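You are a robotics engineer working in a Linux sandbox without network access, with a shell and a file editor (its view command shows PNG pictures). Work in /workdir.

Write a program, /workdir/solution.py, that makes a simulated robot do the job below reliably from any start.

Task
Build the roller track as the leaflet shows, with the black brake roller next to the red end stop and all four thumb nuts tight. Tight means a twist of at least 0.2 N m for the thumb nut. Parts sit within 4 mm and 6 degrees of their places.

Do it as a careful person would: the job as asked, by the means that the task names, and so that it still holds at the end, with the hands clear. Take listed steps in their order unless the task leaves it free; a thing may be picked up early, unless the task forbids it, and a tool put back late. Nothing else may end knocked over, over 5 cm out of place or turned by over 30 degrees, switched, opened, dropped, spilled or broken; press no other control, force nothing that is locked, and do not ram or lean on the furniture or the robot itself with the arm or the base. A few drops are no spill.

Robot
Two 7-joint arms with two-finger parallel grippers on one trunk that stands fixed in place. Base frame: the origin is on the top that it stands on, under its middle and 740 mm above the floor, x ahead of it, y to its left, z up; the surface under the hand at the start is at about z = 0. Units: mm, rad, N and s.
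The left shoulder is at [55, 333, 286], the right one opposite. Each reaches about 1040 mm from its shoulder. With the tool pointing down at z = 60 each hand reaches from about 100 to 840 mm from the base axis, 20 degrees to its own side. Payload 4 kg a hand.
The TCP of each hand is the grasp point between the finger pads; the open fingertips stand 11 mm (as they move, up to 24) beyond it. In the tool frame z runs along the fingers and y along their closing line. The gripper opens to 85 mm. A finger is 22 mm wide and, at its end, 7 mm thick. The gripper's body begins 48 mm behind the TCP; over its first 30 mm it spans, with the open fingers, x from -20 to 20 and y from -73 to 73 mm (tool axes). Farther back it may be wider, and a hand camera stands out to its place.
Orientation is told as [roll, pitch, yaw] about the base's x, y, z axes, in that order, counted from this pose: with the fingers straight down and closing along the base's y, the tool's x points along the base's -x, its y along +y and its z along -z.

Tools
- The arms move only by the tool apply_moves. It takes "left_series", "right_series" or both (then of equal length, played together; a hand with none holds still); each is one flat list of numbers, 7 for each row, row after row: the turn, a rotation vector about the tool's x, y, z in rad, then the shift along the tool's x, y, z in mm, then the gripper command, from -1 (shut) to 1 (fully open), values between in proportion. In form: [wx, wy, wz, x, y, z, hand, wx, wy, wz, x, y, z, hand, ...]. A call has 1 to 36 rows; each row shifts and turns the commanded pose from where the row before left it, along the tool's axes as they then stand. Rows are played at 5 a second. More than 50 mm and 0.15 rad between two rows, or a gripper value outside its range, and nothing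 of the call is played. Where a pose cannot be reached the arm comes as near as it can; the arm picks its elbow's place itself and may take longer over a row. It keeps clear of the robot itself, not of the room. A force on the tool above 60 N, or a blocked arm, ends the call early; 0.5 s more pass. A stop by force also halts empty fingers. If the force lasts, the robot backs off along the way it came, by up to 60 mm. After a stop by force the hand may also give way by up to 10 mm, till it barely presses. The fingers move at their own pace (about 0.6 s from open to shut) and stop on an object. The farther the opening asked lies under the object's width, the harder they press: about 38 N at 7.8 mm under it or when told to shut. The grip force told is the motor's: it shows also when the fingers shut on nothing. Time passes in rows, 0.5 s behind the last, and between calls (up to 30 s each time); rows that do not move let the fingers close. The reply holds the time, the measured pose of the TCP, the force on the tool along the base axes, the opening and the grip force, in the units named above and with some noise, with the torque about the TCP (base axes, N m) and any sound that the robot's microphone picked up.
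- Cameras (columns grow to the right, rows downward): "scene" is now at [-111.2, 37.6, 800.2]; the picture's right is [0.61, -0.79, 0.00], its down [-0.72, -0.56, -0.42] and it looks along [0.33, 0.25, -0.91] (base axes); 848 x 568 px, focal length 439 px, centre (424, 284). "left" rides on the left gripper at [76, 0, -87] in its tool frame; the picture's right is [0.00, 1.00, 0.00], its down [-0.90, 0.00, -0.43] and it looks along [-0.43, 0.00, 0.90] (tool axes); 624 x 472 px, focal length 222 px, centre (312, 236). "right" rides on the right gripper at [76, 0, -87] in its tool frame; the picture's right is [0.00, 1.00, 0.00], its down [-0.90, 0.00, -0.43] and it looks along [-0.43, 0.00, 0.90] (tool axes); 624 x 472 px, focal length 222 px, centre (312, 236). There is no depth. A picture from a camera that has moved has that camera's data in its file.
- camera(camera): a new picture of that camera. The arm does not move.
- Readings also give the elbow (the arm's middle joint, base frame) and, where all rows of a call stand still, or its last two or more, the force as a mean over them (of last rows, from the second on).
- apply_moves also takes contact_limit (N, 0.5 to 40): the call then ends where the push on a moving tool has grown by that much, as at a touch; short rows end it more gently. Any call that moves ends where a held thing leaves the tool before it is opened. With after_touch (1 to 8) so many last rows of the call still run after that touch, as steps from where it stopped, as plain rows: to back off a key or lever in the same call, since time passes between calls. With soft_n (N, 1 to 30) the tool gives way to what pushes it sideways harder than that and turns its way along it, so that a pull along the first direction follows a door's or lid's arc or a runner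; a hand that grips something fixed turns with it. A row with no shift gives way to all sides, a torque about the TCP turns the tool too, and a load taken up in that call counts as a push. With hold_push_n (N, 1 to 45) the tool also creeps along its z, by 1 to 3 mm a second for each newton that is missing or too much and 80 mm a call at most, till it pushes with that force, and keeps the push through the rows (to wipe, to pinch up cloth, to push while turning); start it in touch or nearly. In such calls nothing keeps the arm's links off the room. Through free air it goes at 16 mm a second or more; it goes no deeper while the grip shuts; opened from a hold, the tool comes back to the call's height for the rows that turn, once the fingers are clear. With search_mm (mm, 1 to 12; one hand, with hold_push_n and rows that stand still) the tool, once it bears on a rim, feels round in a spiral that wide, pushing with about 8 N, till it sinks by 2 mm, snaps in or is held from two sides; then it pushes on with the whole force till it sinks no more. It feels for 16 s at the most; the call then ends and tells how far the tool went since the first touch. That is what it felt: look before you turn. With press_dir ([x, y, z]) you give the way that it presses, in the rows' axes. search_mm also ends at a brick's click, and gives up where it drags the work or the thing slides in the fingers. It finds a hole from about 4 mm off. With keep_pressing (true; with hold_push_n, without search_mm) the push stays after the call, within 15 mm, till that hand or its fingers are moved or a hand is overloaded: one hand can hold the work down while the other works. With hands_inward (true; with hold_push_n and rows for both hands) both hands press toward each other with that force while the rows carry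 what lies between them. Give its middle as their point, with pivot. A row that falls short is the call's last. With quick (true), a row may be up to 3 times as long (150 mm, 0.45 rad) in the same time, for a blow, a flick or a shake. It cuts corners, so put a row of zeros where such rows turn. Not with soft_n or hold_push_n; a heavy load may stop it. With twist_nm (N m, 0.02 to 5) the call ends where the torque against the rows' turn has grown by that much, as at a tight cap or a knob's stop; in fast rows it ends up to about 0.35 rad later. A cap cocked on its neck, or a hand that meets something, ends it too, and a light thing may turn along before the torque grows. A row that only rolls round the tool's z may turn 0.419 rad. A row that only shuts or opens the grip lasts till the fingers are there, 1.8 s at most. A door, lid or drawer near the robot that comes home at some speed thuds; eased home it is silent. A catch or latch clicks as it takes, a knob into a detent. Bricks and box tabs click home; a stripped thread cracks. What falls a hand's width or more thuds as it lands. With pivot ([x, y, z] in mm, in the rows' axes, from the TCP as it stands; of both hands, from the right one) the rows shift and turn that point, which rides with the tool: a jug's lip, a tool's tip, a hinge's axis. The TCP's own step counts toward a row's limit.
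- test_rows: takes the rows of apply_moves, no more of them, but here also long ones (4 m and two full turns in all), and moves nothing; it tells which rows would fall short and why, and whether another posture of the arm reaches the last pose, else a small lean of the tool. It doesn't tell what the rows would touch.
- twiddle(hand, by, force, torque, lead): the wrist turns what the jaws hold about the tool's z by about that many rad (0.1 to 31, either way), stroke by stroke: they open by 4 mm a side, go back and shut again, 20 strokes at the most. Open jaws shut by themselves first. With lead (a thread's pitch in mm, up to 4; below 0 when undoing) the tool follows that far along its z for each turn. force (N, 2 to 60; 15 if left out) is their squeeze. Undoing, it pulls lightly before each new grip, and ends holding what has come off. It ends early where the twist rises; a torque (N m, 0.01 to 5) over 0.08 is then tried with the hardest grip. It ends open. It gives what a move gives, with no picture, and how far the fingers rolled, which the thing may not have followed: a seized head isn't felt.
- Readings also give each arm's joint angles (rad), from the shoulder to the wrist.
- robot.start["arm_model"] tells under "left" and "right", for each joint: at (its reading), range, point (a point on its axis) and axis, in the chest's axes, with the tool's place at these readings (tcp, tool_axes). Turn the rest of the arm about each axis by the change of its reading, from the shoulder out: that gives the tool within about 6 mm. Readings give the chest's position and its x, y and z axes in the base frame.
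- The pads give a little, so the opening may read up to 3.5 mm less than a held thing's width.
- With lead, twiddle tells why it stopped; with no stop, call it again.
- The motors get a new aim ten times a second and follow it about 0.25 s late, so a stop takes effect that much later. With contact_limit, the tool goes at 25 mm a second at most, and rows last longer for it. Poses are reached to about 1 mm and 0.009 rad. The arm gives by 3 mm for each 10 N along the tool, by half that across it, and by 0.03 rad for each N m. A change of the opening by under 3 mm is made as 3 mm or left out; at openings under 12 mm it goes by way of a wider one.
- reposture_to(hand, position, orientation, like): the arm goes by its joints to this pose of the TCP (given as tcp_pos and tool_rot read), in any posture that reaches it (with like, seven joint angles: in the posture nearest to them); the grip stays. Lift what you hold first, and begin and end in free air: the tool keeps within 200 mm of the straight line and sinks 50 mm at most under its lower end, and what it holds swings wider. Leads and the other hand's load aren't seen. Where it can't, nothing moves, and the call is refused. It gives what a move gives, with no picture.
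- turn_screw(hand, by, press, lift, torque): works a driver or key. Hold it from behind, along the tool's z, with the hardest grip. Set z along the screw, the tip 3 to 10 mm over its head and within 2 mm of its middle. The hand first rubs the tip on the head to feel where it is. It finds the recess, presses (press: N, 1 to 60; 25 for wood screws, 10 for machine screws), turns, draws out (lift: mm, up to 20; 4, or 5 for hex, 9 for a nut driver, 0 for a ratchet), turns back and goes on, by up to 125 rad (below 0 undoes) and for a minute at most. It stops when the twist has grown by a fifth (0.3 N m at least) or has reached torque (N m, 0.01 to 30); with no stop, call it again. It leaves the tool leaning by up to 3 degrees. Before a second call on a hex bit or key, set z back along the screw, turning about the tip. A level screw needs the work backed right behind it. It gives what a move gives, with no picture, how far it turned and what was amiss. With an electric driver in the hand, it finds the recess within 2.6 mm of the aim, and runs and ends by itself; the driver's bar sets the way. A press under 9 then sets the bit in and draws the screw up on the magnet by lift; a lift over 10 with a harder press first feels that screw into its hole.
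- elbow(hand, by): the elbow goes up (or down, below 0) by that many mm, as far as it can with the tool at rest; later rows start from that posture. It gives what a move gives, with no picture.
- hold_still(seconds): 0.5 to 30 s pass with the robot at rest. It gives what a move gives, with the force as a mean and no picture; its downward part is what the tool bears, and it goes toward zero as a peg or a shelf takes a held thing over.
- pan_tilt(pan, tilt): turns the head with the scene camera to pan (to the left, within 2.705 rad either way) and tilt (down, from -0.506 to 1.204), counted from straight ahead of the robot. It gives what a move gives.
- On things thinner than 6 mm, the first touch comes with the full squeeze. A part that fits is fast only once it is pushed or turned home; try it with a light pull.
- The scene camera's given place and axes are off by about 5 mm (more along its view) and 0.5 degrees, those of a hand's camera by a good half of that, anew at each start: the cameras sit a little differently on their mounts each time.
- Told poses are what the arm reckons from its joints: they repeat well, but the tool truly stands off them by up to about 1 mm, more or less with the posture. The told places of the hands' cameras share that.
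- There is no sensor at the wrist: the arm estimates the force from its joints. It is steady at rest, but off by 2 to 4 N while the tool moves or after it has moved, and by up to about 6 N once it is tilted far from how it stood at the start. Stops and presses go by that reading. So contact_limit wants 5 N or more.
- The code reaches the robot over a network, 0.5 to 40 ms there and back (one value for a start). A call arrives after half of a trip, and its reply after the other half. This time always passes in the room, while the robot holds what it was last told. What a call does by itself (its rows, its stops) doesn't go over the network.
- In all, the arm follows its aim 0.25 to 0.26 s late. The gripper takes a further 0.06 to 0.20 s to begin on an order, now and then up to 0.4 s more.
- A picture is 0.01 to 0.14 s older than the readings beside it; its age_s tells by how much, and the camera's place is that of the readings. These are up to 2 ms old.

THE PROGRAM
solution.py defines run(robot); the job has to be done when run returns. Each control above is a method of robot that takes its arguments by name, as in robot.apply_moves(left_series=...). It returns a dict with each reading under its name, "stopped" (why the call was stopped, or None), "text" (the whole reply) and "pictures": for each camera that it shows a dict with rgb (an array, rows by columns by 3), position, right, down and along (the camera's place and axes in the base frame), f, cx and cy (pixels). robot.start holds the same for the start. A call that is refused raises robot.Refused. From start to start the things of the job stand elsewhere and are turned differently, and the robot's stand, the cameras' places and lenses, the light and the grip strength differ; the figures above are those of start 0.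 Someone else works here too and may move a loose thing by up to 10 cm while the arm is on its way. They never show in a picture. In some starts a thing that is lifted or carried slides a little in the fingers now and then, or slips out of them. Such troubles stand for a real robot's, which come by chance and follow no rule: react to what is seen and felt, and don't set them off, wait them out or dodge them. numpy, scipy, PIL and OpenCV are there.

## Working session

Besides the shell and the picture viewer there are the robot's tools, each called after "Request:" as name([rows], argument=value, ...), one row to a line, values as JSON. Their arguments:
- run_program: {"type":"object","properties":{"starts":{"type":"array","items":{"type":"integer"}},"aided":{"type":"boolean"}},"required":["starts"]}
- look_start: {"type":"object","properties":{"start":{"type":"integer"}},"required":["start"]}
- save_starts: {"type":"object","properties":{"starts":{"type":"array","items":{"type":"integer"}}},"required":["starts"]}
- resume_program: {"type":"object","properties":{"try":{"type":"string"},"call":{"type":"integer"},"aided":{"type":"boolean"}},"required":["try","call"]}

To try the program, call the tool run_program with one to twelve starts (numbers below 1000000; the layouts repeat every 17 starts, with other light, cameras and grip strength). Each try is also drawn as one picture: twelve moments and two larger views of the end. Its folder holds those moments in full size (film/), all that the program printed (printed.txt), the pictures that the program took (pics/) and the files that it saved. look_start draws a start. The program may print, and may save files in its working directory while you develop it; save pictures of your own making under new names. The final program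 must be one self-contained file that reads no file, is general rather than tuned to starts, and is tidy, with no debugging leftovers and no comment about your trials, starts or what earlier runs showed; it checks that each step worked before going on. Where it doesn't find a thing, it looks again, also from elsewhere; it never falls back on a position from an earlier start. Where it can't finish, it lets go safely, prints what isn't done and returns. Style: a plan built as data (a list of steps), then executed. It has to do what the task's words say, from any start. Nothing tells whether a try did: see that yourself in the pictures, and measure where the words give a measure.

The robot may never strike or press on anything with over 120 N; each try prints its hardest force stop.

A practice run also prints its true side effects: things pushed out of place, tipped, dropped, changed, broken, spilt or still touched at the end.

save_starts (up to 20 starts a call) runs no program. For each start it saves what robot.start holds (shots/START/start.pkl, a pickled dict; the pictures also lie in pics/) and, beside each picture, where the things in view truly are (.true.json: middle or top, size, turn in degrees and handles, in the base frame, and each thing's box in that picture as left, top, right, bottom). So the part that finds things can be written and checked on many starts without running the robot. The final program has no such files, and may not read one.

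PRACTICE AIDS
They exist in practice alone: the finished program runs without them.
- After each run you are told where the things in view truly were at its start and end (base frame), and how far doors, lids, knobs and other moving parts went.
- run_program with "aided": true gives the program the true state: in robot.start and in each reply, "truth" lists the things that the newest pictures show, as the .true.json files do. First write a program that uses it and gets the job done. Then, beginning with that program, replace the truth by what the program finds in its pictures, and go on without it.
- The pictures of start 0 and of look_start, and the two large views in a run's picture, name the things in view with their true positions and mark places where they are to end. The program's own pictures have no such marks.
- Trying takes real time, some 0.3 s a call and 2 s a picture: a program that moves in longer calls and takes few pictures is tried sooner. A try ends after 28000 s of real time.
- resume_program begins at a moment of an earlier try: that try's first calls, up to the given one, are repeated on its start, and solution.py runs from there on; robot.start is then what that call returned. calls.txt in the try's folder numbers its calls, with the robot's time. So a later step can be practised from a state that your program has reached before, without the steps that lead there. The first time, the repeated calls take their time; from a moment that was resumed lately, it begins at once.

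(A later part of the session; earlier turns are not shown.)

```bash
cd /workdir && cat src/30_search.py src/40_fit.py src/45_room.py
```

```text
# ---------------------------------------------------------------- coarse search in plan

class Window:
    """A rectangle of the table, cut into cells; rows are x and columns y."""

    def __init__(self, x, y, half_x, half_y, cell=4.0):
        self.cell = cell
        self.xs, self.ys = np.arange(x - half_x, x + half_x, cell), np.arange(y - half_y, y + half_y, cell)
        self.points = grid(self.xs, self.ys, [0]).reshape(len(self.xs), len(self.ys), 3)

    def show(self, view, image, z):
        """The image as seen from above on the level z."""
        return view.sample(image * view.free, view.project(self.points + UP * z))

    def values(self, cells, points):
        index = np.round((points[..., :2] - self.points[0, 0, :2]) / self.cell).astype(int)
        return cells[np.clip(index[..., 0], 0, len(self.xs) - 1), np.clip(index[..., 1], 0, len(self.ys) - 1)]

    def inside(self, placed, half_x, half_y):
        local = np.abs(apply(inverse(placed), self.points))
        return (local[..., 0] < half_x) & (local[..., 1] < half_y)

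    def pale(self, views, z):
        """One where the views show something pale, minus one where they show the mat."""
        seen = sum(self.show(view, np.ones(view.shape, np.float32), z) for view in views)
        return sum(self.show(view, view.metal - view.mat, z) for view in views) / np.maximum(seen, 1)

    def best_places(self, cells, pattern, yaws, count=1, spacing=30.0, allowed=True):
        """Slide and turn a pattern, a list of (points, weight), over a map. Returns (score, pose) pairs."""
        reach = int(max(np.hypot(*points[:, :2].T).max() for points, _ in pattern) / self.cell) + 2
        best = np.full(cells.shape, -9.0, np.float32)
        best_yaw = np.zeros_like(best)
        for yaw in yaws:
            kernel = np.zeros((2 * reach + 1,) * 2, np.float32)
            for points, weight in pattern:
                index = np.round(apply(flat_pose(0, 0, 0, yaw), points)[:, :2] / self.cell).astype(int) + reach
                np.add.at(kernel, tuple(index.T), weight / len(points))
            score = cv2.filter2D(cells, -1, kernel, borderType=cv2.BORDER_CONSTANT)
            best_yaw[score > best] = yaw
            best = np.maximum(best, score)
        best, places = np.where(allowed, best, -9), []
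        for _ in range(count):
            i, j = np.unravel_index(best.argmax(), best.shape)
            places.append((float(best[i, j]), flat_pose(self.xs[i], self.ys[j], 0, float(best_yaw[i, j]))))
            best[self.inside(places[-1][1], *np.broadcast_to(spacing, 2))] = -9
        return places


TABLE = Window(350, 100, 550, 1000)


def search_frame(views):
    along = np.arange(-165, 166, 3)
    bars = grid(along, (-75, -69, -63, 63, 69, 75), [0])
    beside = np.vstack([grid(along, (-96, -90, 90, 96), [0]), grid(along[14:-14], (-44, -38, 38, 44), [0]),
                        grid((-190, -184, 184, 190), np.arange(-78, 79, 3), [0])])
    pattern = [(bars, 0.5), (beside, -0.5)]
    return TABLE.best_places(TABLE.pale(views, BAR_TOP), pattern, np.radians(np.arange(0, 180, 2)))[0]


def search_leaflet(views, window, allowed, frame, back):
    """The score and the pose of the middle of the leaflet's lower edge. back: bearing of the wall."""
    along = np.arange(-205, 206, 4)
    pattern = [(grid((4, 10, 16, 30), along, [0]), 0.4), (grid((-16, -10, -4), along, [0]), -0.4),
               (grid((4, 10), (-202, -196, -190, 190, 196, 202), [0]), 0.1),
               (grid((0, 6), (-232, -226, -220, 220, 226, 232), [0]), -0.1)]
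    pale = window.pale(views, 0) * ~window.inside(frame, 180, 88)
    return window.best_places(pale, pattern, back + np.radians(np.arange(-30, 31, 2)), allowed=allowed)[0]


def search_nuts(view):
    """Likely places of nuts as (score, pose): they show as a brass spot within a grey ring."""
    _, _, stats, centres = cv2.connectedComponentsWithStats((view.brass * view.free > 0.4).astype(np.uint8))
    tops = view.on_level(centres[1:][stats[1:, cv2.CC_STAT_AREA] >= 4], 2 * NUT.half[2])
    grey = view.nut * view.free
    places = [(view.values(grey, top + rod(10.5, 0, 0, 2)).mean(), flat_pose(*top[:2], NUT.half[2])) for top in tops]
    return sorted(places, key=lambda place: -place[0])[:8]


def search_fallen_nuts(view, level):
    """Likely places of nuts in any position as (score, pose): dark patches of the right size, by the mat."""
    places = []
    brush = cv2.getStructuringElement(cv2.MORPH_ELLIPSE, [int(7 * view.focal / view.camera[2, 3]) | 1] * 2)
    for core, dark in product((view.brass, 0), (view.dark, view.black, view.black * (view.tones[2] < -0.8))):
        patches = (np.maximum(dark, core) * view.free > 0.5).astype(np.uint8)
        _, _, stats, centres = cv2.connectedComponentsWithStats(cv2.morphologyEx(patches, cv2.MORPH_OPEN, brush))
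        middles = view.on_level(centres[1:], level)
        scale = view.focal / apply(inverse(view.camera), middles)[:, 2]
        areas, spans = stats[1:, cv2.CC_STAT_AREA] / scale ** 2, stats[1:, 2:4].max(1) / scale
        for middle in middles[(areas > 250) & (areas < 1100) & (spans < 48)]:
            if all(apart(pose(middle), place) > 8 for _, place in places):
                ring = middle + rod(25, 0, 0, 2)
                places.append((view.values(view.mat + 0.5 * view.metal, ring).mean(), pose(middle)))
    return places


def search_part(view, part, window, allowed):
    """Likely places of a long part as (score, pose), the best first. allowed: the cells where it may lie."""
    level = part.levels[0]
    colour = window.show(view, view.colour(part.colour), level)
    cells = np.where(allowed, colour / np.maximum(colour + window.show(view, view.mat, level), 0.8), 0)
    length, width, _ = part.half
    along, across = np.arange(-length + 4, length - 3, 2.0), np.linspace(-0.6, 0.6, 5) * width
    ends = np.outer((-1, 1), length + np.array([14, 19])).ravel()
    sides = np.outer((-1, 1), width + np.array([6] if part in ROLLERS else [13, 17])).ravel()
    pattern = [(grid(along, across, [0]), 1.0), (grid(ends, across, [0]), -0.4), (grid(along, sides, [0]), -0.6)]
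    yaws = np.arange(0, np.pi, min(0.1, 6 / length))
    places = window.best_places(cells.astype(np.float32), pattern, yaws, 8, (1.6 * length, width + 10))
    return [(score, raised(place, level)) for score, place in places]


# ---------------------------------------------------------------- fitting outlines

def hulls_of(view, solids, placed, camera=None):
    """For each convex solid in front of the camera: its outline's corners in the model and in pixels."""
    to_camera = inverse(view.camera if camera is None else camera) @ placed
    for solid in solids:
        if apply(to_camera, solid)[:, 2].min() > 15:
            pixels = view.project(apply(placed, solid), camera)
            order = cv2.convexHull(pixels.astype(np.float32), returnPoints=False)[:, 0]
            yield solid[order], pixels[order]


def silhouette(view, things, grow=0):
    """Mask of (solids, pose) pairs."""
    mask = np.zeros(view.shape, np.float32)
    for solids, placed in things:
        for _, pixels in hulls_of(view, solids, placed):
            cv2.fillConvexPoly(mask, np.round(np.clip(pixels, -9999, 9999) * 8).astype(np.int32), 1, shift=3)
    return cv2.dilate(mask, np.ones((2 * grow + 1,) * 2, np.uint8)) if grow else mask


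def outline(view, solids, placed, clear, spacing=3.0):
    """Points along the visible outline of a model, with their outward normals in the picture."""
    hulls = list(hulls_of(view, solids, placed))
    points, normals, owners = [np.zeros((0, 3))], [np.zeros((0, 2))], [np.zeros(0, int)]
    for index, (corners, pixels) in enumerate(hulls):
        sides = np.roll(pixels, -1, 0) - pixels
        lengths = np.hypot(*sides.T) + 1e-9
        marks = np.concatenate([[0], np.cumsum(lengths)])
        at = np.arange(spacing / 2, marks[-1], max(spacing, marks[-1] / 600))
        side = np.searchsorted(marks, at) - 1
        share = ((at - marks[side]) / lengths[side])[:, None]
        points.append(corners[side] * (1 - share) + np.roll(corners, -1, 0)[side] * share)
        normals.append(sides[side, ::-1] * [1, -1] / lengths[side, None])
        owners.append(np.full(len(at), index))
    points, normals, owners = map(np.concatenate, (points, normals, owners))
    if not len(points):
        return points, normals
    at = view.project(apply(placed, points))
    keep = view.sample(clear, at[None])[0] > 0.99
    keep &= (at > 4).all(1) & (at < np.array(view.shape[::-1]) - 5).all(1)
    for index, (_, pixels) in enumerate(hulls):
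        sides = np.roll(pixels, -1, 0) - pixels
        outward = sides[:, ::-1] * [1, -1] / (np.hypot(*sides.T)[:, None] + 1e-9)
        covered = ((at + normals) @ outward.T - (pixels * outward).sum(1)).max(1) < 0
        keep &= ~covered | (owners == index)
    return points[keep], normals[keep]


class Edges:
    """Where the outline of a model was met in one picture."""

    def __init__(self, view, solids, placed, colour, reach, hidden=None):
        clear = view.free if hidden is None else view.free * (1 - hidden)
        clear = cv2.erode(clear, np.ones((5, 5), np.uint8))
        points, normals = outline(view, solids, placed, clear)
        self.view, self.expected = view, len(points)
        self.points, self.normals, self.targets = points, normals, normals
        if not len(points):
            return
        steps = np.arange(-reach - 2.5, reach + 2.6, 0.5)
        pixels = view.project(apply(placed, points))
        lines = pixels[:, None] + steps[None, :, None] * normals[:, None]
        tint = view.sample(view.smooth, lines)
        slope = view.contrast(colour, tint[:, 4:-6], tint[:, 6:-4])
        member, shown = view.sample(view.colour(colour), lines), view.sample(clear, lines)
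        inside, outside = member[:, 1:-9], member[:, 9:-1]
        score = np.sqrt(slope) * inside * (1 - outside * (0.6 if colour == "metal" else 1.0)) * shown[:, 5:-5]
        score *= 1 - 0.4 * (steps[5:-5] / reach) ** 2
        rows, best = np.arange(len(points)), score.argmax(1)
        good = score[rows, best] > 0.9
        last = slope.shape[1] - 2
        for _ in range(2):
            best = np.clip(best, 1, last)
            best = best + np.stack([slope[rows, best + k] for k in (-1, 0, 1)]).argmax(0) - 1
        best = np.clip(best, 1, last)
        left, middle, right = (slope[rows, best + k] for k in (-1, 0, 1))
        fine = np.clip(0.5 * (left - right) / np.minimum(left - 2 * middle + right, -1e-6), -1, 1)
        found = pixels + (steps[5:-5][best] + 0.5 * fine)[:, None] * normals
        self.points, self.normals, self.targets = points[good], normals[good], found[good]

    def misfit(self, placed, camera=None):
        return ((self.view.project(apply(placed, self.points), camera) - self.targets) * self.normals).sum(1)

    def hits(self, placed, camera=None):
        return int((np.abs(self.misfit(placed, camera)) < 1.0).sum())


def solve(misfit, spread, start, scale, worth=150):
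    """Robust least squares for parameters that are expected within spread of zero.

    Neighbouring edge points share their errors, so all together count as worth points at most."""
    x = np.array(start, float) / spread
    for _ in range(5):
        residual = misfit(x * spread)
        slopes = np.stack([misfit((x + 1e-3 * unit) * spread) - residual for unit in np.eye(len(x))], 1) / 1e-3
        weight = worth / max(worth, len(residual)) / (1 + (residual / scale) ** 2) ** 1.5
        x -= np.linalg.solve((slopes.T * weight) @ slopes + np.eye(len(x)), slopes.T @ (weight * residual) + x)
    return x * spread


def fit(view, model, guess, spread, reaches=(8, 5, 3, 2), hidden=()):
    """Refine a pose. spread: six expected errors in the model's axes; hidden: (solids, pose) in the way.

    Returns the pose, and the share of its visible outline that the pictures bear out."""
    spread = np.maximum(spread, 1e-5)
    layers = [(sight, silhouette(sight, hidden, 1), *layer)
              for sight in view.sights for layer in model(apply(inverse(guess), sight.camera[:3, 3]))]
    step, edges = np.zeros(6), []
    for reach in reaches:
        placed = guess @ nudge(step)
        edges = [Edges(sight, solids, placed, colour, reach, np.maximum(covered, silhouette(sight, [(before, placed)])))
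                 for sight, covered, colour, solids, before in layers]
        step = solve(lambda x: np.concatenate([e.misfit(guess @ nudge(x)) for e in edges]), spread, step, reach / 3)
    placed = guess @ nudge(step)
    return placed, sum(e.hits(placed) for e in edges) / (8 + sum(e.expected for e in edges))


def slid(view, part, placed, reach):
    """Slide a long part along itself to where its shape covers the most of its colour, with the least beside it."""
    colour = view.colour(part.colour)
    inside, beside = (colour - 0.5) * view.free, colour * view.free

    def score(moved):
        _, solids, before = part.model(apply(inverse(moved), view.camera[:3, 3]))[0]
        shape = silhouette(view, [(solids, moved)])
        flanks = silhouette(view, [(solids, moved @ flat_pose(0, side * part.half[1], 0)) for side in (-0.5, 0.5)])
        return np.vdot(shape > silhouette(view, [(before, moved)]), inside) - np.vdot(flanks > shape, beside)

    poses = [placed @ flat_pose(shift, 0, 0) for shift in sorted(np.arange(-reach, reach + 1, 3.0), key=abs)]
    scores = np.array([score(moved) for moved in poses])
    return poses[np.argmax(scores > scores.max() - 0.005 * abs(scores.max()) - 1)]


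def filling(view, part, placed, hidden=()):
    """How much of the part's visible shape has its colour."""
    filled, area = 0.0, 3.0
    for sight in view.sights:
        shape = silhouette(sight, [(part.solids, placed)]) * sight.free * (1 - silhouette(sight, hidden))
        colour = sight.colour(part.colour)
        if NUT in (part, part.upright):
            colour = colour - 3 * sight.brass if part is UPSIDE_DOWN else np.maximum(colour, sight.brass)
        filled, area = filled + (shape * colour).sum(), area + shape.sum()
    return float(filled / area)


def stop_end_votes(views, frame):
    """Above zero if the narrow last tooth is at the frame's +x end."""
    votes = 0.0
    for view in views:
        slope = np.hypot(*[np.linalg.norm(np.gradient(view.smooth, axis=k), axis=2) for k in (0, 1)])
        for x, sign in ((109.8, 1), (-130.2, 1), (-109.8, -1), (130.2, -1)):
            for y in (-BAR_Y, BAR_Y):
                points = apply(frame, grid(x + np.arange(-1.5, 1.6, 0.5), y + np.arange(-6, 7, 2), [BAR_TOP]))
                if view.values(view.free, points).min() > 0.9:
                    votes += sign * (np.log(2 + view.values(slope, points).reshape(7, 7).mean(1).max()) - 2)
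    return votes


def calibrate(views, frame, doubt):
    """Find the error of a hand camera's mount together with the frame's pose, which is doubt mm off."""
    spread = np.array([4, 4, 7, 0.006, 0.006, 0.006, doubt, doubt, 0.3, 1e-4, 1e-4, doubt / 200]
                      + [0.3, 0.3, 0.3, 7e-4, 7e-4, 7e-4] * len(views))
    start = [view.camera for view in views]
    x, edges = np.zeros(len(spread)), []

    def cameras(x):
        return [camera @ nudge(x[:6]) @ nudge(x[12 + 6 * i:18 + 6 * i]) for i, camera in enumerate(start)]

    def misfit(x):
        placed = frame @ nudge(x[6:12])
        return np.concatenate([e.misfit(placed, camera) for e, camera in zip(edges, cameras(x))])

    for reach in (10, 8, 5, 3, 2, 2):
        edges = [Edges(view, FRAME_TOPS, frame @ nudge(x[6:12]), "metal", reach) for view in views]
        x = solve(misfit, spread, x, reach / 3, 200 * len(views))
        for view, camera in zip(views, cameras(x)):
            view.camera = camera
    share = (np.abs(misfit(x)) < 1).sum() / max(1, sum(e.expected for e in edges))
    for view, camera in zip(views, start):
        view.camera = camera
    return nudge(x[:6]), frame @ nudge(x[6:12]), share


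# ---------------------------------------------------------------- what stands in the way

LEAFLET_TOP = 265.0


def outside(*gaps):
    """Distance from a block, given the gaps to its faces; below zero within it."""
    return np.linalg.norm(np.maximum(gaps, 0), axis=0) + np.minimum(np.max(gaps, 0), 0)


class Room:
    """Tall things that hands and loads keep clear of, and the cells where the mat is bare."""

    def __init__(self, shoulders):
        self.posts = np.array([[*shoulder[:2], 52.0] for shoulder in shoulders] + [[10.0, 0.0, 55.0]])
        self.wall = self.leaflet = None    # the x of each points away from the robot
        self.bare = np.zeros(TABLE.points.shape[:2], np.float32)

    def note(self, view):
        """Mat that a view shows is bare; right under a hand's camera, what is not mat is taken."""
        mat = TABLE.show(view, view.mat, 0)
        if view.tool is not None:
            eye = view.camera[:3, 3]
            below = np.linalg.norm(TABLE.points[..., :2] - eye[:2], axis=2) < 0.75 * eye[2]
            self.bare[below & (TABLE.show(view, np.ones(view.shape, np.float32), 0) > 0.99)] = 0
        self.bare = np.maximum(self.bare, mat)

    def find_wall(self, frame):
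        """The wall runs along the frame, at the far edge of the mat."""
        back = heading(frame) + np.pi / 2
        if np.cos(back) < 0:
            back = wrap(back + np.pi)
        depth = apply(inverse(flat_pose(0, 0, 0, back)), TABLE.points[self.bare > 0.8])[:, 0]
        wall = flat_pose(0, 0, 0, back) @ flat_pose(np.percentile(depth, 99.7), 0, 0)
        self.wall = wall @ flat_pose(0, apply(inverse(wall), frame[:3, 3])[1], 0)

    def to_wall(self, points):
        return -apply(inverse(self.wall), points)[..., 0]

    def distance(self, points):
        """To the nearest tall thing. Beside this workplace, the whole strip along the wall counts as tall."""
        gaps = [np.hypot(points[..., 0] - x, points[..., 1] - y) - radius for x, y, radius in self.posts]
        x, y, z = np.moveaxis(apply(inverse(self.wall), points), -1, 0)
        gaps += [-x, outside(-x - 315, 650 - np.abs(y), z - LEAFLET_TOP)]
        x, y, z = np.moveaxis(apply(inverse(self.leaflet), points), -1, 0)
        section = np.maximum(0.342 * z + 0.94 * (np.abs(x - 96) - 96), z - LEAFLET_TOP)
        return np.min(gaps + [outside(section, np.abs(y) - 210)], 0)

    def clearance(self, tools, spheres):
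        """For each tool pose, the least gap between the spheres that ride on it and anything tall."""
        return (self.distance(ride(tools, spheres[:, :3])) - spheres[:, 3]).min(1)

    def is_bare(self, points):
        return TABLE.values(self.bare, points) > 0.4

    def overhang(self, tool):
        """How much of a leaning hand's body would be low over something."""
        centres = apply(tool, BODY[:, :3])
        low = centres[centres[:, 2] - BODY[:, 3] < 85]
        return (~self.is_bare(low[:, None] + rod(35, 0, 0, 2)[:32:4])).sum() / 8
```

```bash
cd /workdir && cat src/50_arm.py
```

```text
# ---------------------------------------------------------------- arms

def between(a, b, step=40.0, angle=0.13):
    """Poses along the straight way from a to b, without a."""
    spin = turn_vector(a[:3, :3].T @ b[:3, :3])
    shift = b[:3, 3] - a[:3, 3]
    count = int(max(1, np.ceil(np.linalg.norm(shift) / step), np.ceil(np.linalg.norm(spin) / angle)))
    return [pose(a[:3, 3] + shift * k / count, a[:3, :3] @ turn(spin * k / count)) for k in range(1, count + 1)]


def row_count(a, b):
    """How many rows lead from one polar place to another; see Arm.polar."""
    radius, bearing, z, spin, roll, pitch = np.moveaxis(b - a, -1, 0)
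    shift = np.sqrt(radius ** 2 + (bearing * np.maximum(a[..., 0], b[..., 0])) ** 2 + z ** 2)
    return np.maximum(shift / 45, np.sqrt((bearing + spin) ** 2 + roll ** 2 + pitch ** 2) / 0.135)


def polar_line(a, b, density=1.0):
    return np.linspace(a, b, int(np.ceil(row_count(a, b) * density + 1e-6)) + 1)[1:]


class Arm:
    """One arm: its commanded pose, its readings and its camera."""

    def __init__(self, robot, name, readings):
        self.robot, self.name, self.readings = robot, name, readings
        self.side = 1 if name == "left" else -1
        axis = np.array([*robot.start["arm_model"][name]["point"][0][:2], 0.0])
        self.shoulder = axis + robot.start["chest position"]
        self.aim, self.opening, self.mount = self.tool, 85.0, MOUNT
        self.first_view = View(robot.start["pictures"][name], self.reading("tcp_pos"), self.width)
        self.load = None      # (part, its pose in the tool's axes)
        self.parked = False

    def reading(self, key):
        return self.readings[f"{self.name}_{key}"]

    @property
    def tool(self):
        rotation = Rotation.from_euler("xyz", self.reading("tool_rot")).as_matrix()
        return pose(self.reading("tcp_pos"), rotation @ TOOL_DOWN)

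    @property
    def width(self):
        return self.reading("width")

    @property
    def spheres(self):
        if self.load is None:
            return hand_spheres(self.opening)
        return loaded_spheres(*self.load)

    @property
    def is_wound_up(self):
        return np.abs(self.reading("joint angles"))[[0, 2, 4]].max() > 2.3

    def holds(self, part):
        return abs(self.width - part.held_width) < 3.5 and self.reading("finger_force") > 8

    def series(self, poses, start, openings=None):
        rows = []
        for goal, opening in zip(poses, openings or [self.opening] * len(poses)):
            step = inverse(start) @ goal
            rows += [*turn_vector(step[:3, :3]), *step[:3, 3], np.clip(opening / 42.5 - 1, -1, 1)]
            start = goal
        return {f"{self.name}_series": [float(value) for value in rows]}

    def play(self, poses, openings=None, **options):
        """Pass through the poses, one a row. Returns why the arm stopped early, if it did."""
        for first in range(0, len(poses), 36):
            rows = slice(first, first + 36)
            series = self.series(poses[rows], self.aim, openings and openings[rows])
            self.readings.update(self.robot.apply_moves(**series, **options))
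            self.aim, last = self.tool, poses[rows][-1]
            if self.readings["stopped"]:
                return self.readings["stopped"]
            if "out of reach" in self.readings["text"]:
                if np.linalg.norm((self.aim - last)[:3, 3]) > 15 or angle_between(self.aim, last) > 0.1:
                    return "out of reach"
            elif "hold_push_n" not in options:
                self.aim = last
        return None

    def follow(self, poses):
        """Move through free air."""
        stopped = self.play(poses)
        if stopped:
            raise Trouble(stopped)

    def line(self, goal, step=30.0):
        self.follow(between(self.aim, goal, step))

    def ease(self, goal):
        """Move gently, until the hand meets something."""
        return self.play(between(self.aim, goal, 5.0), contact_limit=12)

    def lower(self, z):
        return self.ease(raised(self.aim, z - self.tool[2, 3]))

    def is_caught(self):
        """Pull the load up gently, to feel whether something holds it."""
        return bool(self.ease(raised(self.aim, 12)))

    def sink(self, z):
        """Lower the load to a height; where it meets a rim, press and feel round for the way in."""
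        self.lower(z - 2)
        for search in ({}, {"search_mm": 4}):
            if self.tool[2, 3] > z + 3 and self.holds(self.load[0]):
                self.press([self.aim] * 4, **search)

    def press(self, poses, **options):
        self.play(poses, hold_push_n=8, press_dir=(-self.aim[2, :3]).tolist(), **options)

    def jiggle(self):
        """Press a long load down and sway it a little, so that neither end stays hung up."""
        sways = [(0, 0), (2, 0), (0, 0.012), (-2, 0), (0, -0.012), (0, 0)]
        self.press([self.aim @ flat_pose(0, shift, 0, yaw) for shift, yaw in sways for _ in range(2)])

    def reach_down(self, z):
        """Lower the open fingers to a height. Where they wedge beside a neighbour, they spread to make room."""
        for _ in range(3):
            self.lower(z)
            if self.tool[2, 3] < z + 3:
                return
            self.play([self.aim] * 2, [self.opening + 6, self.opening])
        raise Trouble("the fingers came down on something")

    def grip(self, opening):
        self.opening = opening
        self.play([self.aim])

    def settle(self, goal, near, points=((-20, 0, 20), (20, 0, 20))):
        """Go to a pose in free air until points that ride on the tool are near enough in plan."""
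        self.line(goal)
        for attempt in range(7):
            off = np.linalg.norm((apply(self.tool, points) - apply(goal, points))[:, :2], axis=1).max()
            if off < near * (1 + attempt / 6):
                return
            target = self.aim @ inverse(self.tool) @ goal    # the joints only answer to steps of some size
            self.follow(between(self.aim, target @ nudge([0, 0, -3, 0.015, 0.015, 0.025])) + [target] * 2)
        if off > 3:
            raise Trouble("the hand did not come to its place")

    def look(self):
        picture = self.robot.camera(camera=self.name)["pictures"][self.name]
        return View(picture, self.reading("tcp_pos"), self.width, self.mount)

    def sees(self, tools, points):
        """For each tool pose, the share of the points that the hand's camera would show."""
        view = self.first_view
        local = ride(np.linalg.inv(tools @ self.mount), points)
        return view.sample(view.free, view.project(local, np.eye(4))).mean(1)

    # Around its shoulder the hand is placed by radius, bearing, height, yaw from the bearing, and two tilts.
    def polar(self, tools):
        x, y = (tools[:, :2, 3] - self.shoulder[:2]).T
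        bearing, yaw = np.arctan2(y, x), tool_yaw(tools)
        tilt = turn_vector(Rotation.from_rotvec(np.outer(-yaw, UP)).as_matrix() @ tools[:, :3, :3] @ TOOL_DOWN)
        return np.column_stack([np.hypot(x, y), bearing, tools[:, 2, 3], (yaw - bearing) % (2 * np.pi), tilt[:, :2]])

    def polar_now(self):
        place = self.polar(self.aim[None])[0]
        by_wrist = np.pi - self.side * self.reading("joint angles")[6]
        place[3] = by_wrist + wrap(place[3] - by_wrist)
        return place

    def from_polar(self, places):
        radius, bearing, z, spin, roll, pitch = np.asarray(places, float).T
        rotation = Rotation.from_rotvec(np.outer(bearing + spin, UP)) \
            * Rotation.from_rotvec(np.column_stack([roll, pitch, 0 * z]))
        tools = np.tile(np.eye(4), (len(z), 1, 1))
        tools[:, :3, :3] = rotation.as_matrix() @ TOOL_DOWN
        tools[:, :2, 3] = self.shoulder[:2] + np.column_stack([np.cos(bearing), np.sin(bearing)]) * radius[:, None]
        tools[:, 2, 3] = z
        return tools

    def unwind(self):
        """Bring the joints back to their usual posture, high over the table."""
        self.play(between(self.aim, raised(self.aim, max(0, 380 - self.aim[2, 3]))))
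        bearing = self.polar_now()[1]
        tool = self.from_polar([[380, bearing, 400, np.pi, 0, 0]])[0]
        self.readings.update(self.robot.reposture_to(
            hand=self.name, position=tool[:3, 3].tolist(), orientation=[0.0, 0.0, float(tool_yaw(tool))],
            like=[float(-self.side * bearing), 0.3, 0.0, 1.3, 0.0, 1.5, 0.0]))
        self.aim = self.tool

    def leeway(self, tools):
        """How far each pose lies within the arm's range: one or more is comfortable, below zero is out."""
        wrist = tools[:, :3, 3] - WRIST * tools[:, :3, 2] - self.shoulder
        to_other_arm = np.hypot(wrist[:, 0], wrist[:, 1] + 2 * self.shoulder[1])
        reach, bearing = np.linalg.norm(wrist, axis=1), np.arctan2(wrist[:, 1], wrist[:, 0])
        spin = (tool_yaw(tools) - bearing) % (2 * np.pi)
        upright = np.arctan2(np.hypot(*wrist[:, :2].T), wrist[:, 2]) - np.arccos(np.minimum(
            (UPPER_ARM ** 2 + reach ** 2 - FOREARM ** 2) / (2 * UPPER_ARM * reach), 1))
        return np.min([np.maximum(upright / 0.2, 0.1), (reach - 256) / 60, (724 - reach) / 60,
                       (np.hypot(*wrist[:, :2].T) - 160) / 60, (to_other_arm - 175) / 70,
                       (np.pi - 0.2 - np.abs(spin - np.pi)) / 0.6, (2.7 - np.abs(bearing)) / 0.3], 0)

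    def can_pass(self, poses, later=False):
        """Ask the robot whether the hand can go through these poses; later, the other arm will be elsewhere."""
        places = np.vstack([self.polar_now(), self.polar(np.array(poses))])
        way = np.vstack([polar_line(a, b, 0.3) for a, b in zip(places, places[1:])])[:36]
        try:
            text = self.robot.test_rows(**self.series(self.from_polar(way), self.aim))["text"]
        except self.robot.Refused:
            return True
        return "fall short" not in text or later and "the other arm" in text


class Wrench:
    """A hand that turns a nut clockwise, stroke by stroke, within a range of yaws."""

    def __init__(self, arm, centre, lean, low, high):
        self.arm, self.centre, self.lean = arm, centre, lean
        self.low, self.span, self.middle = low, high - low, (low + high) / 2
        self.yaw = np.clip(self.middle + wrap(tool_yaw(arm.aim) - self.middle), low, high)

    def tool(self, yaw):
        return flat_pose(*self.centre, yaw) @ NUT.grip(0, self.lean)

    def roll(self, start, end, fast=True):
        step = 0.4 if fast and not self.lean else 0.14
        return [self.tool(yaw) for yaw in np.linspace(start, end, int(abs(end - start) / step) + 2)]

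    def put_on(self, nut):
        self.centre = np.array([*nut[:2, 3], self.centre[2]])
        self.arm.settle(raised(self.tool(self.yaw), 24), 1.0)
        self.arm.reach_down(self.tool(self.yaw)[2, 3])
        self.arm.aim = self.arm.tool

    def take_hold(self, angle):
        """Open, turn back far enough for a stroke of up to that angle, and shut. Returns where the stroke ends."""
        arm, angle = self.arm, min(angle, self.span)
        start = self.yaw if self.yaw - self.low > min(angle, 1.5) else self.middle + angle / 2
        back = self.roll(self.yaw, start)
        arm.opening = NUT.opening
        arm.follow([arm.aim] + between(arm.aim, back[0]) + back[1:])
        if apart(arm.tool, back[-1]) > 6:
            raise Trouble("the fingers caught on something")
        arm.aim = arm.tool    # letting go shifts the hand a little, so each grip starts from the measured pose
        onto = between(arm.aim, back[-1])
        stopped = arm.play(onto + onto[-1:], [NUT.opening] * len(onto) + [0])
        if stopped or not arm.holds(NUT):
            raise Trouble(stopped or "the fingers did not get the nut")
        arm.opening, self.yaw = 0, start
        return max(self.low, start - angle)

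    def turn(self, angle):
        """One stroke of up to that angle. Returns how far the fingers went."""
        end = self.take_hold(angle)
        self.arm.follow(self.roll(self.yaw, end)[1:])
        angle, self.yaw = self.yaw - end, end
        return angle

    def meets_resistance(self):
        """Whether the nut resists with nearly all the twist that the pads can give. The wrist errs, so strokes vote."""
        stops = misses = 0
        while stops < 3 and misses < 2:
            end = self.take_hold(1.2)
            twist = max(0.2, 0.05 + 0.009 * self.arm.reading("finger_force"))
            stopped = self.arm.play(self.roll(self.yaw, end, fast=False)[1:], twist_nm=twist)
            if stopped and "torque grew" not in stopped:
                raise Trouble(stopped)
            self.yaw = end + wrap(tool_yaw(self.arm.tool) - end)
            stops, misses = stops + bool(stopped), misses + (not stopped)
        return misses < 2


# ---------------------------------------------------------------- ways and grips

def loaded_spheres(part, hold):
    load = np.column_stack([apply(hold, part.spheres[:, :3]), part.spheres[:, 3]])
    return np.vstack([hand_spheres(part.held_width), load])


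def effort(arm, room, tools, spheres):
    """Cost of each pose: zero where it is easy, infinite where it is out of reach or touches something tall."""
    leeway, gap = arm.leeway(tools), room.clearance(tools, spheres)
    gap[(ride(tools, BODY[:, :3])[..., 2] - BODY[:, 3]).min(1) < 12] = 0    # it would come too near the table
    cost = ramp(leeway, 1, 0) ** 2 + 2 * ramp(gap, 40, 0) ** 2
    return np.where((leeway > 0) & (gap > 4), cost, np.inf)


def over_frame(arm, frame, places):
    """For each pair of polar places, the share of the way between them that leads over the frame or close by it."""
    shares = np.linspace(0.05, 0.95, 10)[:, None, None, None]
    radius, bearing = np.moveaxis(places[:, None, :2] * (1 - shares) + places[:, :2] * shares, -1, 0)
    points = arm.shoulder + radius[..., None] * np.stack([np.cos(bearing), np.sin(bearing), 0 * bearing], -1)
    x, y, _ = np.moveaxis(np.abs(apply(inverse(frame), points)), -1, 0)
    return ramp(outside(x - BAR_END, y - BAR_Y - 10), 70, 10).mean(0)


def route(arm, room, frame, start, goal):
    """Poses along a short, low way between two polar places that keeps clear of everything tall.

    A nut goes round the frame where it can: it would be hard to get out from between the rollers."""
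    with_nut = arm.load is not None and arm.load[0] is NUT
    ends, spheres = np.array([start, goal]), arm.spheres
    gaps, leeway = room.clearance(arm.from_polar(ends), spheres), arm.leeway(arm.from_polar(ends)).min()

    def allowed(places):
        tools = arm.from_polar(places)
        needed = np.minimum((gaps + 6 * row_count(places[:, None], ends)).min(1), 30) - 2
        return (room.clearance(tools, spheres) > needed) & (arm.leeway(tools) > min(leeway, 0) - 0.05)

    random = np.random.default_rng(0)
    for count in (400, 800) if with_nut else (0, 80, 400):
        vias = start + random.random((count, 6)) * (goal - start)
        vias += random.normal(size=(count, 6)) * [80, 0.25, 0, 0.6, 0, 0]
        vias[::3, 0] = random.uniform(165, 300, len(vias[::3]))
        vias[:, 2] += random.exponential(count / 4, count) * (random.random(count) < 0.5)
        vias = vias[(np.abs(vias[:, 3] - np.pi) < np.pi) & (vias[:, 2] < 430)]
        nodes = np.vstack([ends, vias[allowed(vias)]]) if count else ends
        extra_height = (nodes[:, None, 2] + nodes[:, 2] - ends[:, 2].sum()).clip(0)
        costs = row_count(nodes[:, None], nodes) + 1.5 + extra_height / 60
        if with_nut:
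            costs += 6 * row_count(nodes[:, None], nodes) * over_frame(arm, frame, nodes) + extra_height / 3
        clear = set()
        for _ in range(4 * count + 1):
            lengths, after = dijkstra(costs, indices=1, return_predecessors=True)
            if np.isinf(lengths[0]):
                break
            legs = [(0, after[0])]
            while legs[-1][1] != 1:
                legs.append((legs[-1][1], after[legs[-1][1]]))
            for i, j in set(legs) - clear:
                if allowed(polar_line(nodes[i], nodes[j], 2)).all():
                    clear.add((i, j))
                else:
                    costs[i, j] = costs[j, i] = np.inf
            if clear.issuperset(legs):
                return list(arm.from_polar(np.vstack([polar_line(nodes[i], nodes[j]) for i, j in legs])))
    raise Trouble("no clear way for the arm")
```

```bash
cd /workdir && sed -n 1,400p src/60_job.py
```

```text
# ---------------------------------------------------------------- the plan

@dataclass(frozen=True, eq=False)
class Step:
    action: str          # a method of Job
    text: str
    part: Part = None
    seat: tuple = None   # x, y, z and yaw of the part in the frame's axes


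ACROSS = np.pi / 2
NUT_LOOSE, NUT_TIGHT = 62.0, 56.0    # heights of a nut's middle
PLAN = [
    Step("survey", "find the frame"),
    Step("calibrate", "measure the frame"),
    *[Step("fit", f"fit track roller {k + 1}", ROLLER, (SLOTS[k], 0, 30, ACROSS)) for k in range(4)],
    Step("fit", "fit the brake roller", BRAKE, (SLOTS[4], 0, 30, ACROSS)),
    Step("fit", "fit the end stop", STOP, (SLOTS[5], 0, 40, ACROSS)),
    *[Step("fit", f"fit guide rail {k + 1}", RAIL, (0, y, 56, 0)) for k, y in enumerate((STUD_Y, -STUD_Y))],
    *[Step(action, f"{action} thumb nut {k + 1}", NUT, (*stud, NUT_LOOSE, 0))
      for k, stud in enumerate(STUDS) for action in ("fit", "tighten")],
    Step("inspect", "check the track"),
]
ATTEMPTS = 6
CLEAR = 86.0         # fingertips and loads travel at this height or above
STAND_OFF = flat_pose(0, 0, -70)    # of a hand from a part that the other one holds
THREAD = 2 * np.pi * (NUT_LOOSE - NUT_TIGHT)    # rad from a nut's first turn to its seat
OVERRUN = 3.0        # rad that the fingers turn beyond that; they slip once the nut is tight


@dataclass
class Piece:
    """A part as a picture shows it."""
    part: Part
    pose: np.ndarray
    quality: float

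    def is_at(self, other):
        return overlap(self.part, self.pose, other)


@dataclass
class Move:
    """One way to take a part from where it lies to a goal."""
    cost: float
    arm: Arm
    part: Part
    lying: np.ndarray
    goal: np.ndarray
    grip: np.ndarray      # the tool in the part's axes
    relay: bool = False   # the goal is a spot on the table, on the way to the seat
    sweep: bool = False   # the shut fingers push the part to the goal
    taking: np.ndarray = None    # in the part's axes, the other hand's tool that takes it over at the goal


def above(tool, width):
    """The pose over a grip from which the hand looks and travels."""
    return raised(tool, max(35.0, CLEAR + finger_tip(width) - tool[2, 3]))


def lifted(part, placed):
    """The part at the height at which it is carried."""
    return raised(placed, max(25.0, CLEAR + part.half[2] - placed[2, 3]))


def levelled(placed):
    return flat_pose(*placed[:3, 3], heading(placed))


def is_in_seat(part, placed, seat):
    """Whether both ends of the part are at those of its seat. The next wrong places lie well beyond the limits."""
    along, across, under, over = {NUT: (4, 4, 9, 9), RAIL: (4.5, 6, 15, 5)}.get(part, (4.5, 4, 6, 6))
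    ends = np.outer((-1, 1), [part.half[0] * (part is not NUT), 0, 0])
    found = apply(inverse(seat) @ placed, ends)
    off = found[found[:, 0].argsort()] - ends
    return ((off > [-along, -across, -under]) & (off < [along, across, over])).all()


class Job:
    """What is known of the table, and the actions that the plan names."""

    def __init__(self, robot):
        self.robot = robot
        readings = dict(robot.start)
        self.arms = [Arm(robot, name, readings) for name in HANDS]
        self.arm = None
        self.room = Room([arm.shoulder for arm in self.arms])
        self.views = deque(maxlen=7)
        self.frame = None
        self.fitted = {}    # step: pose of its part
        self.turned = defaultdict(float)    # seat: rad that its nut has been turned
        self.upset = set()  # kinds of parts that have given trouble, and may have fallen over
        self.attempt = 0    # at the step under way
        self.move = None    # the one under way
        self.failed = []    # moves that ended in trouble

    # ------------------------------------------------------------ getting about

    def way(self, arm, goal):
        """Poses that rise to the travelling height and lead to a goal."""
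        if arm.load is None:
            rise = CLEAR + finger_tip(arm.opening) - arm.aim[2, 3]
        else:
            part, hold = arm.load
            rise = CLEAR - apply(arm.aim @ hold, np.vstack(part.body))[:, 2].min()
        start = arm.polar_now()
        poses = between(arm.aim, raised(arm.aim, rise), 25) + [raised(arm.aim, rise)] if rise > 8 else []
        start[2] += rise * bool(poses)
        poses += route(arm, self.room, self.frame, start, arm.polar(goal[None])[0]) + [goal]
        return [tool for a, b in zip([arm.aim] + poses, poses) for tool in between(a, b, 49, 0.148)]

    def travel(self, arm, goal):
        """Go to a pose. Where the robot is in its own way, step aside, unwind the arm and go on from there."""
        arm.parked = False
        stopped = arm.play(self.way(arm, goal))
        if stopped == "out of reach":
            steps = np.array([pose(shift) @ arm.aim for shift in rod(60, 0, 25, 2)])
            arm.ease(steps[np.minimum(arm.leeway(steps), self.room.clearance(steps, arm.spheres) / 20).argmax()])
            if arm.is_wound_up:
                arm.unwind()
            arm.follow(self.way(arm, goal))
        elif stopped:
            raise Trouble(stopped)

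    def park(self, arm):
        """Put a hand aside, high up on its own side."""
        if arm.parked:
            return
        now = arm.polar_now()
        spots = [(430, bearing, 330) for bearing in (1.0, 1.4, 1.9)] + [(350, bearing, 520) for bearing in (-0.5, -0.2)]
        places = np.array([[radius, arm.side * bearing, z, np.clip(now[3] + change, 1.2, 5.1), 0, 0]
                           for radius, bearing, z in spots for change in (-1, 0, 1)])
        tools = arm.from_polar(places)
        cost = row_count(now, places) + 30 * ramp(self.room.clearance(tools, arm.spheres), 80, 0)
        cost += 100 * (places[:, 2] > 500) + 30 * ramp(np.linalg.norm((tools - self.frame)[:, :2, 3], axis=1), 600, 300)
        for index, place in enumerate(places):
            arc = np.linspace([place[0], now[1], *place[2:]], place, 12)
            cost[index] += 1000 * (self.room.to_wall(arm.from_polar(arc)[:, :3, 3]).min() < 95)
        self.travel(arm, tools[cost.argmin()])
        if arm.is_wound_up:
            with suppress(self.robot.Refused):
                arm.unwind()
            self.travel(arm, tools[cost.argmin()])
        arm.parked = True

    def other(self, arm):
        return self.arms[arm is self.arms[0]]

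    def use(self, arm):
        self.arm = arm
        self.park(self.other(arm))

    def distance_cost(self, arm, tools):
        return row_count(arm.polar_now(), arm.polar(tools)) / 50 + 0.5 * (arm is not self.arm)

    def viewpoint(self, arm, points, height, spins):
        """The best pose to see the points from, with its cost."""
        centre = points.mean(0)
        spots = flat_pose(*centre[:2], height)[None] + np.zeros((81, 1, 1))
        spots[:, :3, 3] += grid(*[np.linspace(-280, 280, 9)] * 2, [0])
        spots[:, :3, :3] = TOOL_DOWN
        places = np.array([[*place[:3], spin, 0, lean] for place in arm.polar(spots)
                           for spin in spins for lean in (-0.35, 0, 0.25)])
        tools = arm.from_polar(places)
        cost = effort(arm, self.room, tools, hand_spheres(85)) + 4 * (1 - arm.sees(tools, points))
        distance = np.linalg.norm(ride(tools, arm.mount[None, :3, 3])[:, 0] - centre, axis=1)
        cost += distance / min(150, 1.5 * np.abs(points - centre).max() + 1)
        return cost.min(), tools[cost.argmin()]

    # ------------------------------------------------------------ looking

    def keep(self, view):
        self.room.note(view)
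        self.views.appendleft(view)
        return view

    def look_from_head(self):
        return self.keep(View(self.robot.camera(camera="scene")["pictures"]["scene"]))

    def look(self, arm, in_depth=False):
        """A picture from a hand; in depth, with a second one from beside it."""
        view, here = arm.look(), arm.aim
        sides = np.array([raised(here, 15) @ flat_pose(0, shift, 0) for shift in (110, -110, 70, -70)])
        costs = effort(arm, self.room, sides, arm.spheres) + [0, 0, 1, 1]
        if in_depth and np.isfinite(costs.min()):
            with suppress(Trouble):
                arm.line(sides[costs.argmin()])
                view.sights.append(arm.look())
            arm.line(here)
        return self.keep(view)

    def look_at(self, centre, size=130, height=215):
        """Show a patch of the table to the hand that sees it best."""
        points = centre * [1, 1, 0] + grid(*[np.linspace(-size, size, 5)] * 2, [20])
        points = points[self.room.distance(points) > 0]
        options = []
        for arm in self.arms if len(points) else []:
            cost, tool = self.viewpoint(arm, points, height, np.linspace(0.8, 5.5, 6))
            options.append((cost + self.distance_cost(arm, tool[None])[0], arm, tool))
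        cost, arm, tool = min(options, key=lambda option: option[0], default=(np.inf, None, None))
        if np.isinf(cost):
            return None
        self.use(arm)
        arm.opening = 85
        with suppress(Trouble):
            self.travel(arm, tool)
        return self.look(arm)

    def pictures(self, part):
        """The latest pictures of the table, then new ones from all around.

        A nut is hard to see in the shade between the ends of the bars, so at last these are swept out."""
        yield from list(self.views)
        yield self.look_from_head()
        back = flat_pose(*self.frame[:3, 3], heading(self.room.wall))
        for x, y in ((0, -380), (0, 380), (0, 0), (-200, -300), (-200, 300), (-200, 0), (200, -380),
                     (200, 380), (0, -620), (0, 620), (170, 0)):
            view = self.look_at(apply(back, [x, y, 0]))
            if view is not None:
                yield view
        for x, y in product((-155, 155), (-48, 0, 48)) if part is NUT else ():
            move = self.choose([Piece(UPSIDE_DOWN, self.frame @ flat_pose(x, y, 13), 0)], None)
            if move is not None:
                yield self.sweep(move)

    def built(self, kinds=(*ROLLERS, STOP, RAIL, NUT)):
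        """(solids, pose) of the parts on the frame."""
        return [(step.part.body, placed) for step, placed in self.fitted.items() if step.part in kinds]

    def on_frame(self, placed, half_length=0):
        points = apply(inverse(self.frame) @ placed, grid(np.linspace(-1, 1, 7) * half_length, [0], [0]))
        return (np.abs(points[:, :2]) < [BAR_END + 12, BAR_Y + 22]).all(1).any()

    def in_pocket(self, part, placed):
        """Whether it is a nut that lies low by the ends of the bars, where the fingers have little room."""
        x, y, z = np.abs(apply(inverse(self.frame), placed[:3, 3]))
        return NUT in (part, part.upright) and 130 < x < BAR_END + 32 and y < BAR_Y - 10 and z < 30

    def find(self, part, view):
        """The loose parts of a kind that a picture shows, the surest first."""
        kinds = [part] + [kind for kind in FALLEN if kind.upright is part and part in self.upset]
        for kind in set(kinds) - set(view.found):
            view.found[kind] = [self.measure(kind, view, guess, score)
                                for score, guess in self.search(kind, view) if score > 0.4]
        taken = view.outdated + [placed for step, placed in self.fitted.items() if step.part is part]
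        found, sure = [], 0.45 if self.attempt < 3 else 0.36    # a fallen part needs more evidence
        for piece in sorted(sum((view.found[kind] for kind in kinds), []), key=lambda piece: -piece.quality):
            if piece.quality > (sure if piece.part.upright else 0.3) and not any(map(piece.is_at, taken)):
                found.append(piece)
                taken.append(piece.pose)
        return found

    def search(self, part, view):
        """Likely places of a part on the mat, within reach of the frame."""
        eye = view.camera[:3, 3]
        window = TABLE if view.tool is None else Window(*eye[:2], *[np.clip(2 * eye[2], 380, 600)] * 2)
        allowed = TABLE.values(cv2.blur(self.room.bare, (41, 41)), window.points) > 0.15
        allowed &= (self.room.distance(window.points) > 0) & window.inside(self.frame, 750, 420)
        if NUT in (part, part.upright):
            places = search_nuts(view) + (search_fallen_nuts(view, part.levels[0]) if part.tipped else [])
            on_studs = silhouette(view, self.built([NUT]))
            places = [(score, place) for score, place in places if not view.values(on_studs, place[None, :3, 3])[0]]
        else:
            places = search_part(view, part, window, allowed)
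        return [(score, place) for score, place in places
                if window.values(allowed, place[:3, 3]) and np.linalg.norm(place[:2, 3] - eye[:2]) < 2 * eye[2]]

    def measure(self, part, view, guess, score):
        """Fit a part to a likely place, in each way in which it may lie there."""
        ways = [(part.levels[0], 0.0)]
        if view.tool is not None and self.on_frame(guess, part.half[0]):
            ways += [(level, 0.0) for level in part.levels[1:]]
            if len(view.sights) > 1 and part.half[0] > 20:
                ways += product((part.half[2] + 22, part.levels[1] + 10), np.array([-1, 1]) * 18 / part.half[0])
        yaws = [0.0] if part.symmetry > 1 else np.arange(0, 2 * np.pi, np.pi / 4 if part.tipped else np.pi)
        pieces = []
        for (level, tilt), yaw in product(ways, yaws):
            start = flat_pose(*view.on_level(view.project(guess[:3, 3]), level), heading(guess) + yaw) @ pitched(tilt)
            depth, roll, rock = 5 if part in ROLLERS else 0.5, 0.001, 0.001
            if level != part.levels[0]:
                depth, rock = (5, 0.08) if len(view.sights) > 1 else (2, 0.005)
                roll, rock = (0.3, 0.3) if part.tipped else (roll, rock)
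            swing = 0.4 if part.tipped else 0.06
            placed, share = fit(view, part.model, start, [10, 6, depth, roll, rock, swing], (10, 6, 3, 2))
            if RAIL in (part, part.upright) and share > 0.3:
                placed, share = fit(view, part.model, slid(view, part, placed, 75), [4, 2, depth, 0.001, rock, 0.01])
            share *= ramp(filling(view, part, placed), 0.55, 0.8) * (0.6 + 0.4 * score)
            pieces.append(Piece(part, placed, share * (0.92 if part.upright else 1)))
        return max(pieces, key=lambda piece: piece.quality)

    def frame_in(self, view, hidden):
        """The frame's pose as this picture shows it."""
        placed, share = fit(view, frame_model, self.frame, [1.2, 1.2, 0.6, 0.001, 0.001, 0.003], (5, 3, 2), hidden)
        return levelled(placed) if share > 0.3 and apart(placed, self.frame) < 4 else self.frame

    def seat_in(self, view, step, hidden):
        """A step's seat as this picture shows it."""
        if step.part is not NUT:
            return self.frame_in(view, hidden + self.built()) @ flat_pose(*step.seat)
        guess = self.frame @ flat_pose(*step.seat[:2], 0)
        stud, share = fit(view, stud_model, guess, [1.2, 1.2, 0.2, 0, 0, 0], (4, 3, 2), hidden)
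        return raised(stud if share > 0.4 and apart(stud, guess) < 3.5 else guess, step.seat[2])

    def seated(self, step, view):
        """The part's pose, if the picture shows it in its seat."""
        part = step.part
        hidden = self.built({RAIL: (*ROLLERS, STOP, NUT), NUT: ()}.get(part, (RAIL,)))
        if part is NUT:
            seat = raised(self.frame @ flat_pose(*step.seat), -min(self.turned[step.seat], THREAD) / (2 * np.pi))
        else:
            seat = self.seat_in(view, step, [])
        rock = 0.04 if len(view.sights) > 1 else 0.004
        placed, share = fit(view, part.model, seat, [1, 0.7, 2, 0.001, rock, 0.003], (4, 3, 2), hidden)
        rock = rock if part in (RAIL, NUT) else 0.04
        elsewhere, other = fit(view, part.model, seat, [3, 2, 3, 0.001, rock, 0.02], hidden=hidden)
        if other > share + (0.15 if part is RAIL else 0.05):
            placed, share = elsewhere, other
        shown = share > 0.4 and filling(view, part, placed, hidden) > 0.7
        return placed if shown and is_in_seat(part, placed, seat) else None

    # ------------------------------------------------------------ choosing a grip

    def gap_to_track(self, points):
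        """How far points are from the frame and the parts on it; below zero within or under them."""
        blocks = FRAME_BLOCKS + [apply(inverse(self.frame) @ placed, solid)
                                 for solids, placed in self.built() for solid in solids]
        lows, highs = np.array([[block.min(0) - 99 * UP, block.max(0)] for block in blocks]).swapaxes(0, 1)
        local = apply(inverse(self.frame), points)[..., None, :]
        return outside(*np.moveaxis(np.maximum(lows - local, local - highs), -1, 0)).min(-1)

    def crowding(self, part, lying, tools):
        """Cost of a hand that would come down on something beside the part."""
        half, tip = part.opening / 2, finger_tip(part.opening)
        pads = ride(tools, grid((-10, 0, 10), (-half - 7, -half - 3, half + 3, half + 7), [tip]))
        beside = (np.abs(apply(inverse(lying), pads))[..., :2] > np.add(part.half[:2], 6)).any(-1)
        gap = np.minimum(self.gap_to_track(ride(tools, finger_points(part.opening))).min(1),
                         (self.gap_to_track(ride(tools, BODY[:, :3])) - BODY[:, 3]).min(1))
        return (beside & ~self.room.is_bare(pads)).mean(1) + 2 * ramp(gap, 3, -2) + ramp(gap, 0, -10)

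    def moves(self, part, lying, goal, turns=None):
        """All ways to take a part to a goal or to one of its turns, the best first."""
        turns = part.turns if turns is None else turns
        moves = []
        for arm, (grip, awkward) in product(self.arms, part.grips):
            empty, loaded = hand_spheres(part.opening), loaded_spheres(part, inverse(grip))
            picks, puts = lying @ part.turns @ grip, goal @ turns @ grip
            costs = []
            for tools, placed, spheres in ((picks, lying, empty), (puts, goal, loaded)):
                high = raised(tools, lifted(part, placed)[2, 3] - placed[2, 3])
                costs.append(np.maximum(effort(arm, self.room, tools, empty), effort(arm, self.room, high, spheres)))
            costs[0] += self.distance_cost(arm, picks) + self.crowding(part, lying, picks)
            for failed in self.failed:
                change = np.abs(inverse(failed.lying @ failed.grip) @ picks - np.eye(4))
                costs[0] += 0.7 * (failed.arm is arm) * (change[:, :3] < [0.15, 0.15, 0.15, 12]).all((1, 2))
            carry = row_count(arm.polar(picks)[:, None], arm.polar(puts)) / 40
            total = costs[0][:, None] + costs[1] + carry + awkward
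            i, j = np.unravel_index(total.argmin(), total.shape)
            if np.isfinite(total[i, j]):
                moves.append(Move(total[i, j], arm, part, lying @ part.turns[i], goal @ turns[j], grip))
        return sorted(moves, key=lambda move: move.cost)

    def free_spots(self, part, near, yaws):
        """Places on the bare mat where a part can be laid down, the nearest first."""
        length, width, height = part.half
        footprint = grid(np.arange(-length - 30, length + 31, 6), np.arange(-width - 28, width + 29, 6), [0])
        centres = TABLE.points[::8, ::8].reshape(-1, 3)
        centres = centres[np.linalg.norm(centres - near * [1, 1, 0], axis=1).argsort()]
        for centre, yaw in product(centres[self.room.is_bare(centres)], yaws):
            spot = flat_pose(*centre[:2], height, yaw)
            points = apply(spot, footprint)
            beside_frame = (np.abs(apply(inverse(self.frame), points))[:, :2] > [BAR_END + 5, BAR_Y + 20]).any(1)
            if beside_frame.all() and self.room.is_bare(points).all() and self.room.distance(points).min() > 30:
                yield spot

    def relays(self, part, lying, goal):
        """Ways to a spot on the table from which the part can go on to the goal."""
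        yaws = [0.0] if part is NUT else [heading(lying), heading(goal), heading(goal) + ACROSS]
        middle = np.mean([arm.shoulder for arm in self.arms], 0) + [300, 0, 0]
        moves = []
        for spot in islice(self.free_spots(part, middle, yaws), 0, 90, 3):
            there, onward = self.moves(part, lying, spot), self.moves(part, spot, goal)
            if there and onward:
                moves.append(replace(there[0], cost=there[0].cost + onward[0].cost + 1, relay=True))
        return sorted(moves, key=lambda move: move.cost)

    def exchanges(self, part, lying, _):
        """Ways to take a fallen part to where the other hand can take it by its top."""
        moves = []
        for x, z, yaw, swing in product((270, 330, 390), (140, 200, 280), (0, np.pi), (0, -0.4, 0.4)):
            meeting = flat_pose(x, 0, z, yaw + swing) @ nudge([0, 0, 0, -np.pi / 4, 0, 0])
            for move in self.moves(part, lying, meeting):
                far_end = flat_pose(0, 0, 0, np.pi * (move.grip[0, 3] < 0))
                taking = ON_SIDE @ far_end @ part.upright.grip(part.offsets[0], 0)
                cost = sum(effort(arm, self.room, meeting @ grip @ [np.eye(4), STAND_OFF], hand_spheres(part.opening))
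                           for arm, grip in ((move.arm, move.grip), (self.other(move.arm), taking))).max()
                if move.arm.side * np.cos(yaw) > 0 and np.isfinite(cost):
                    moves.append(replace(move, cost=move.cost + 5 * cost, taking=taking))
        return moves

    def tiltings(self, part, lying, spot, tilt=1.25):
```

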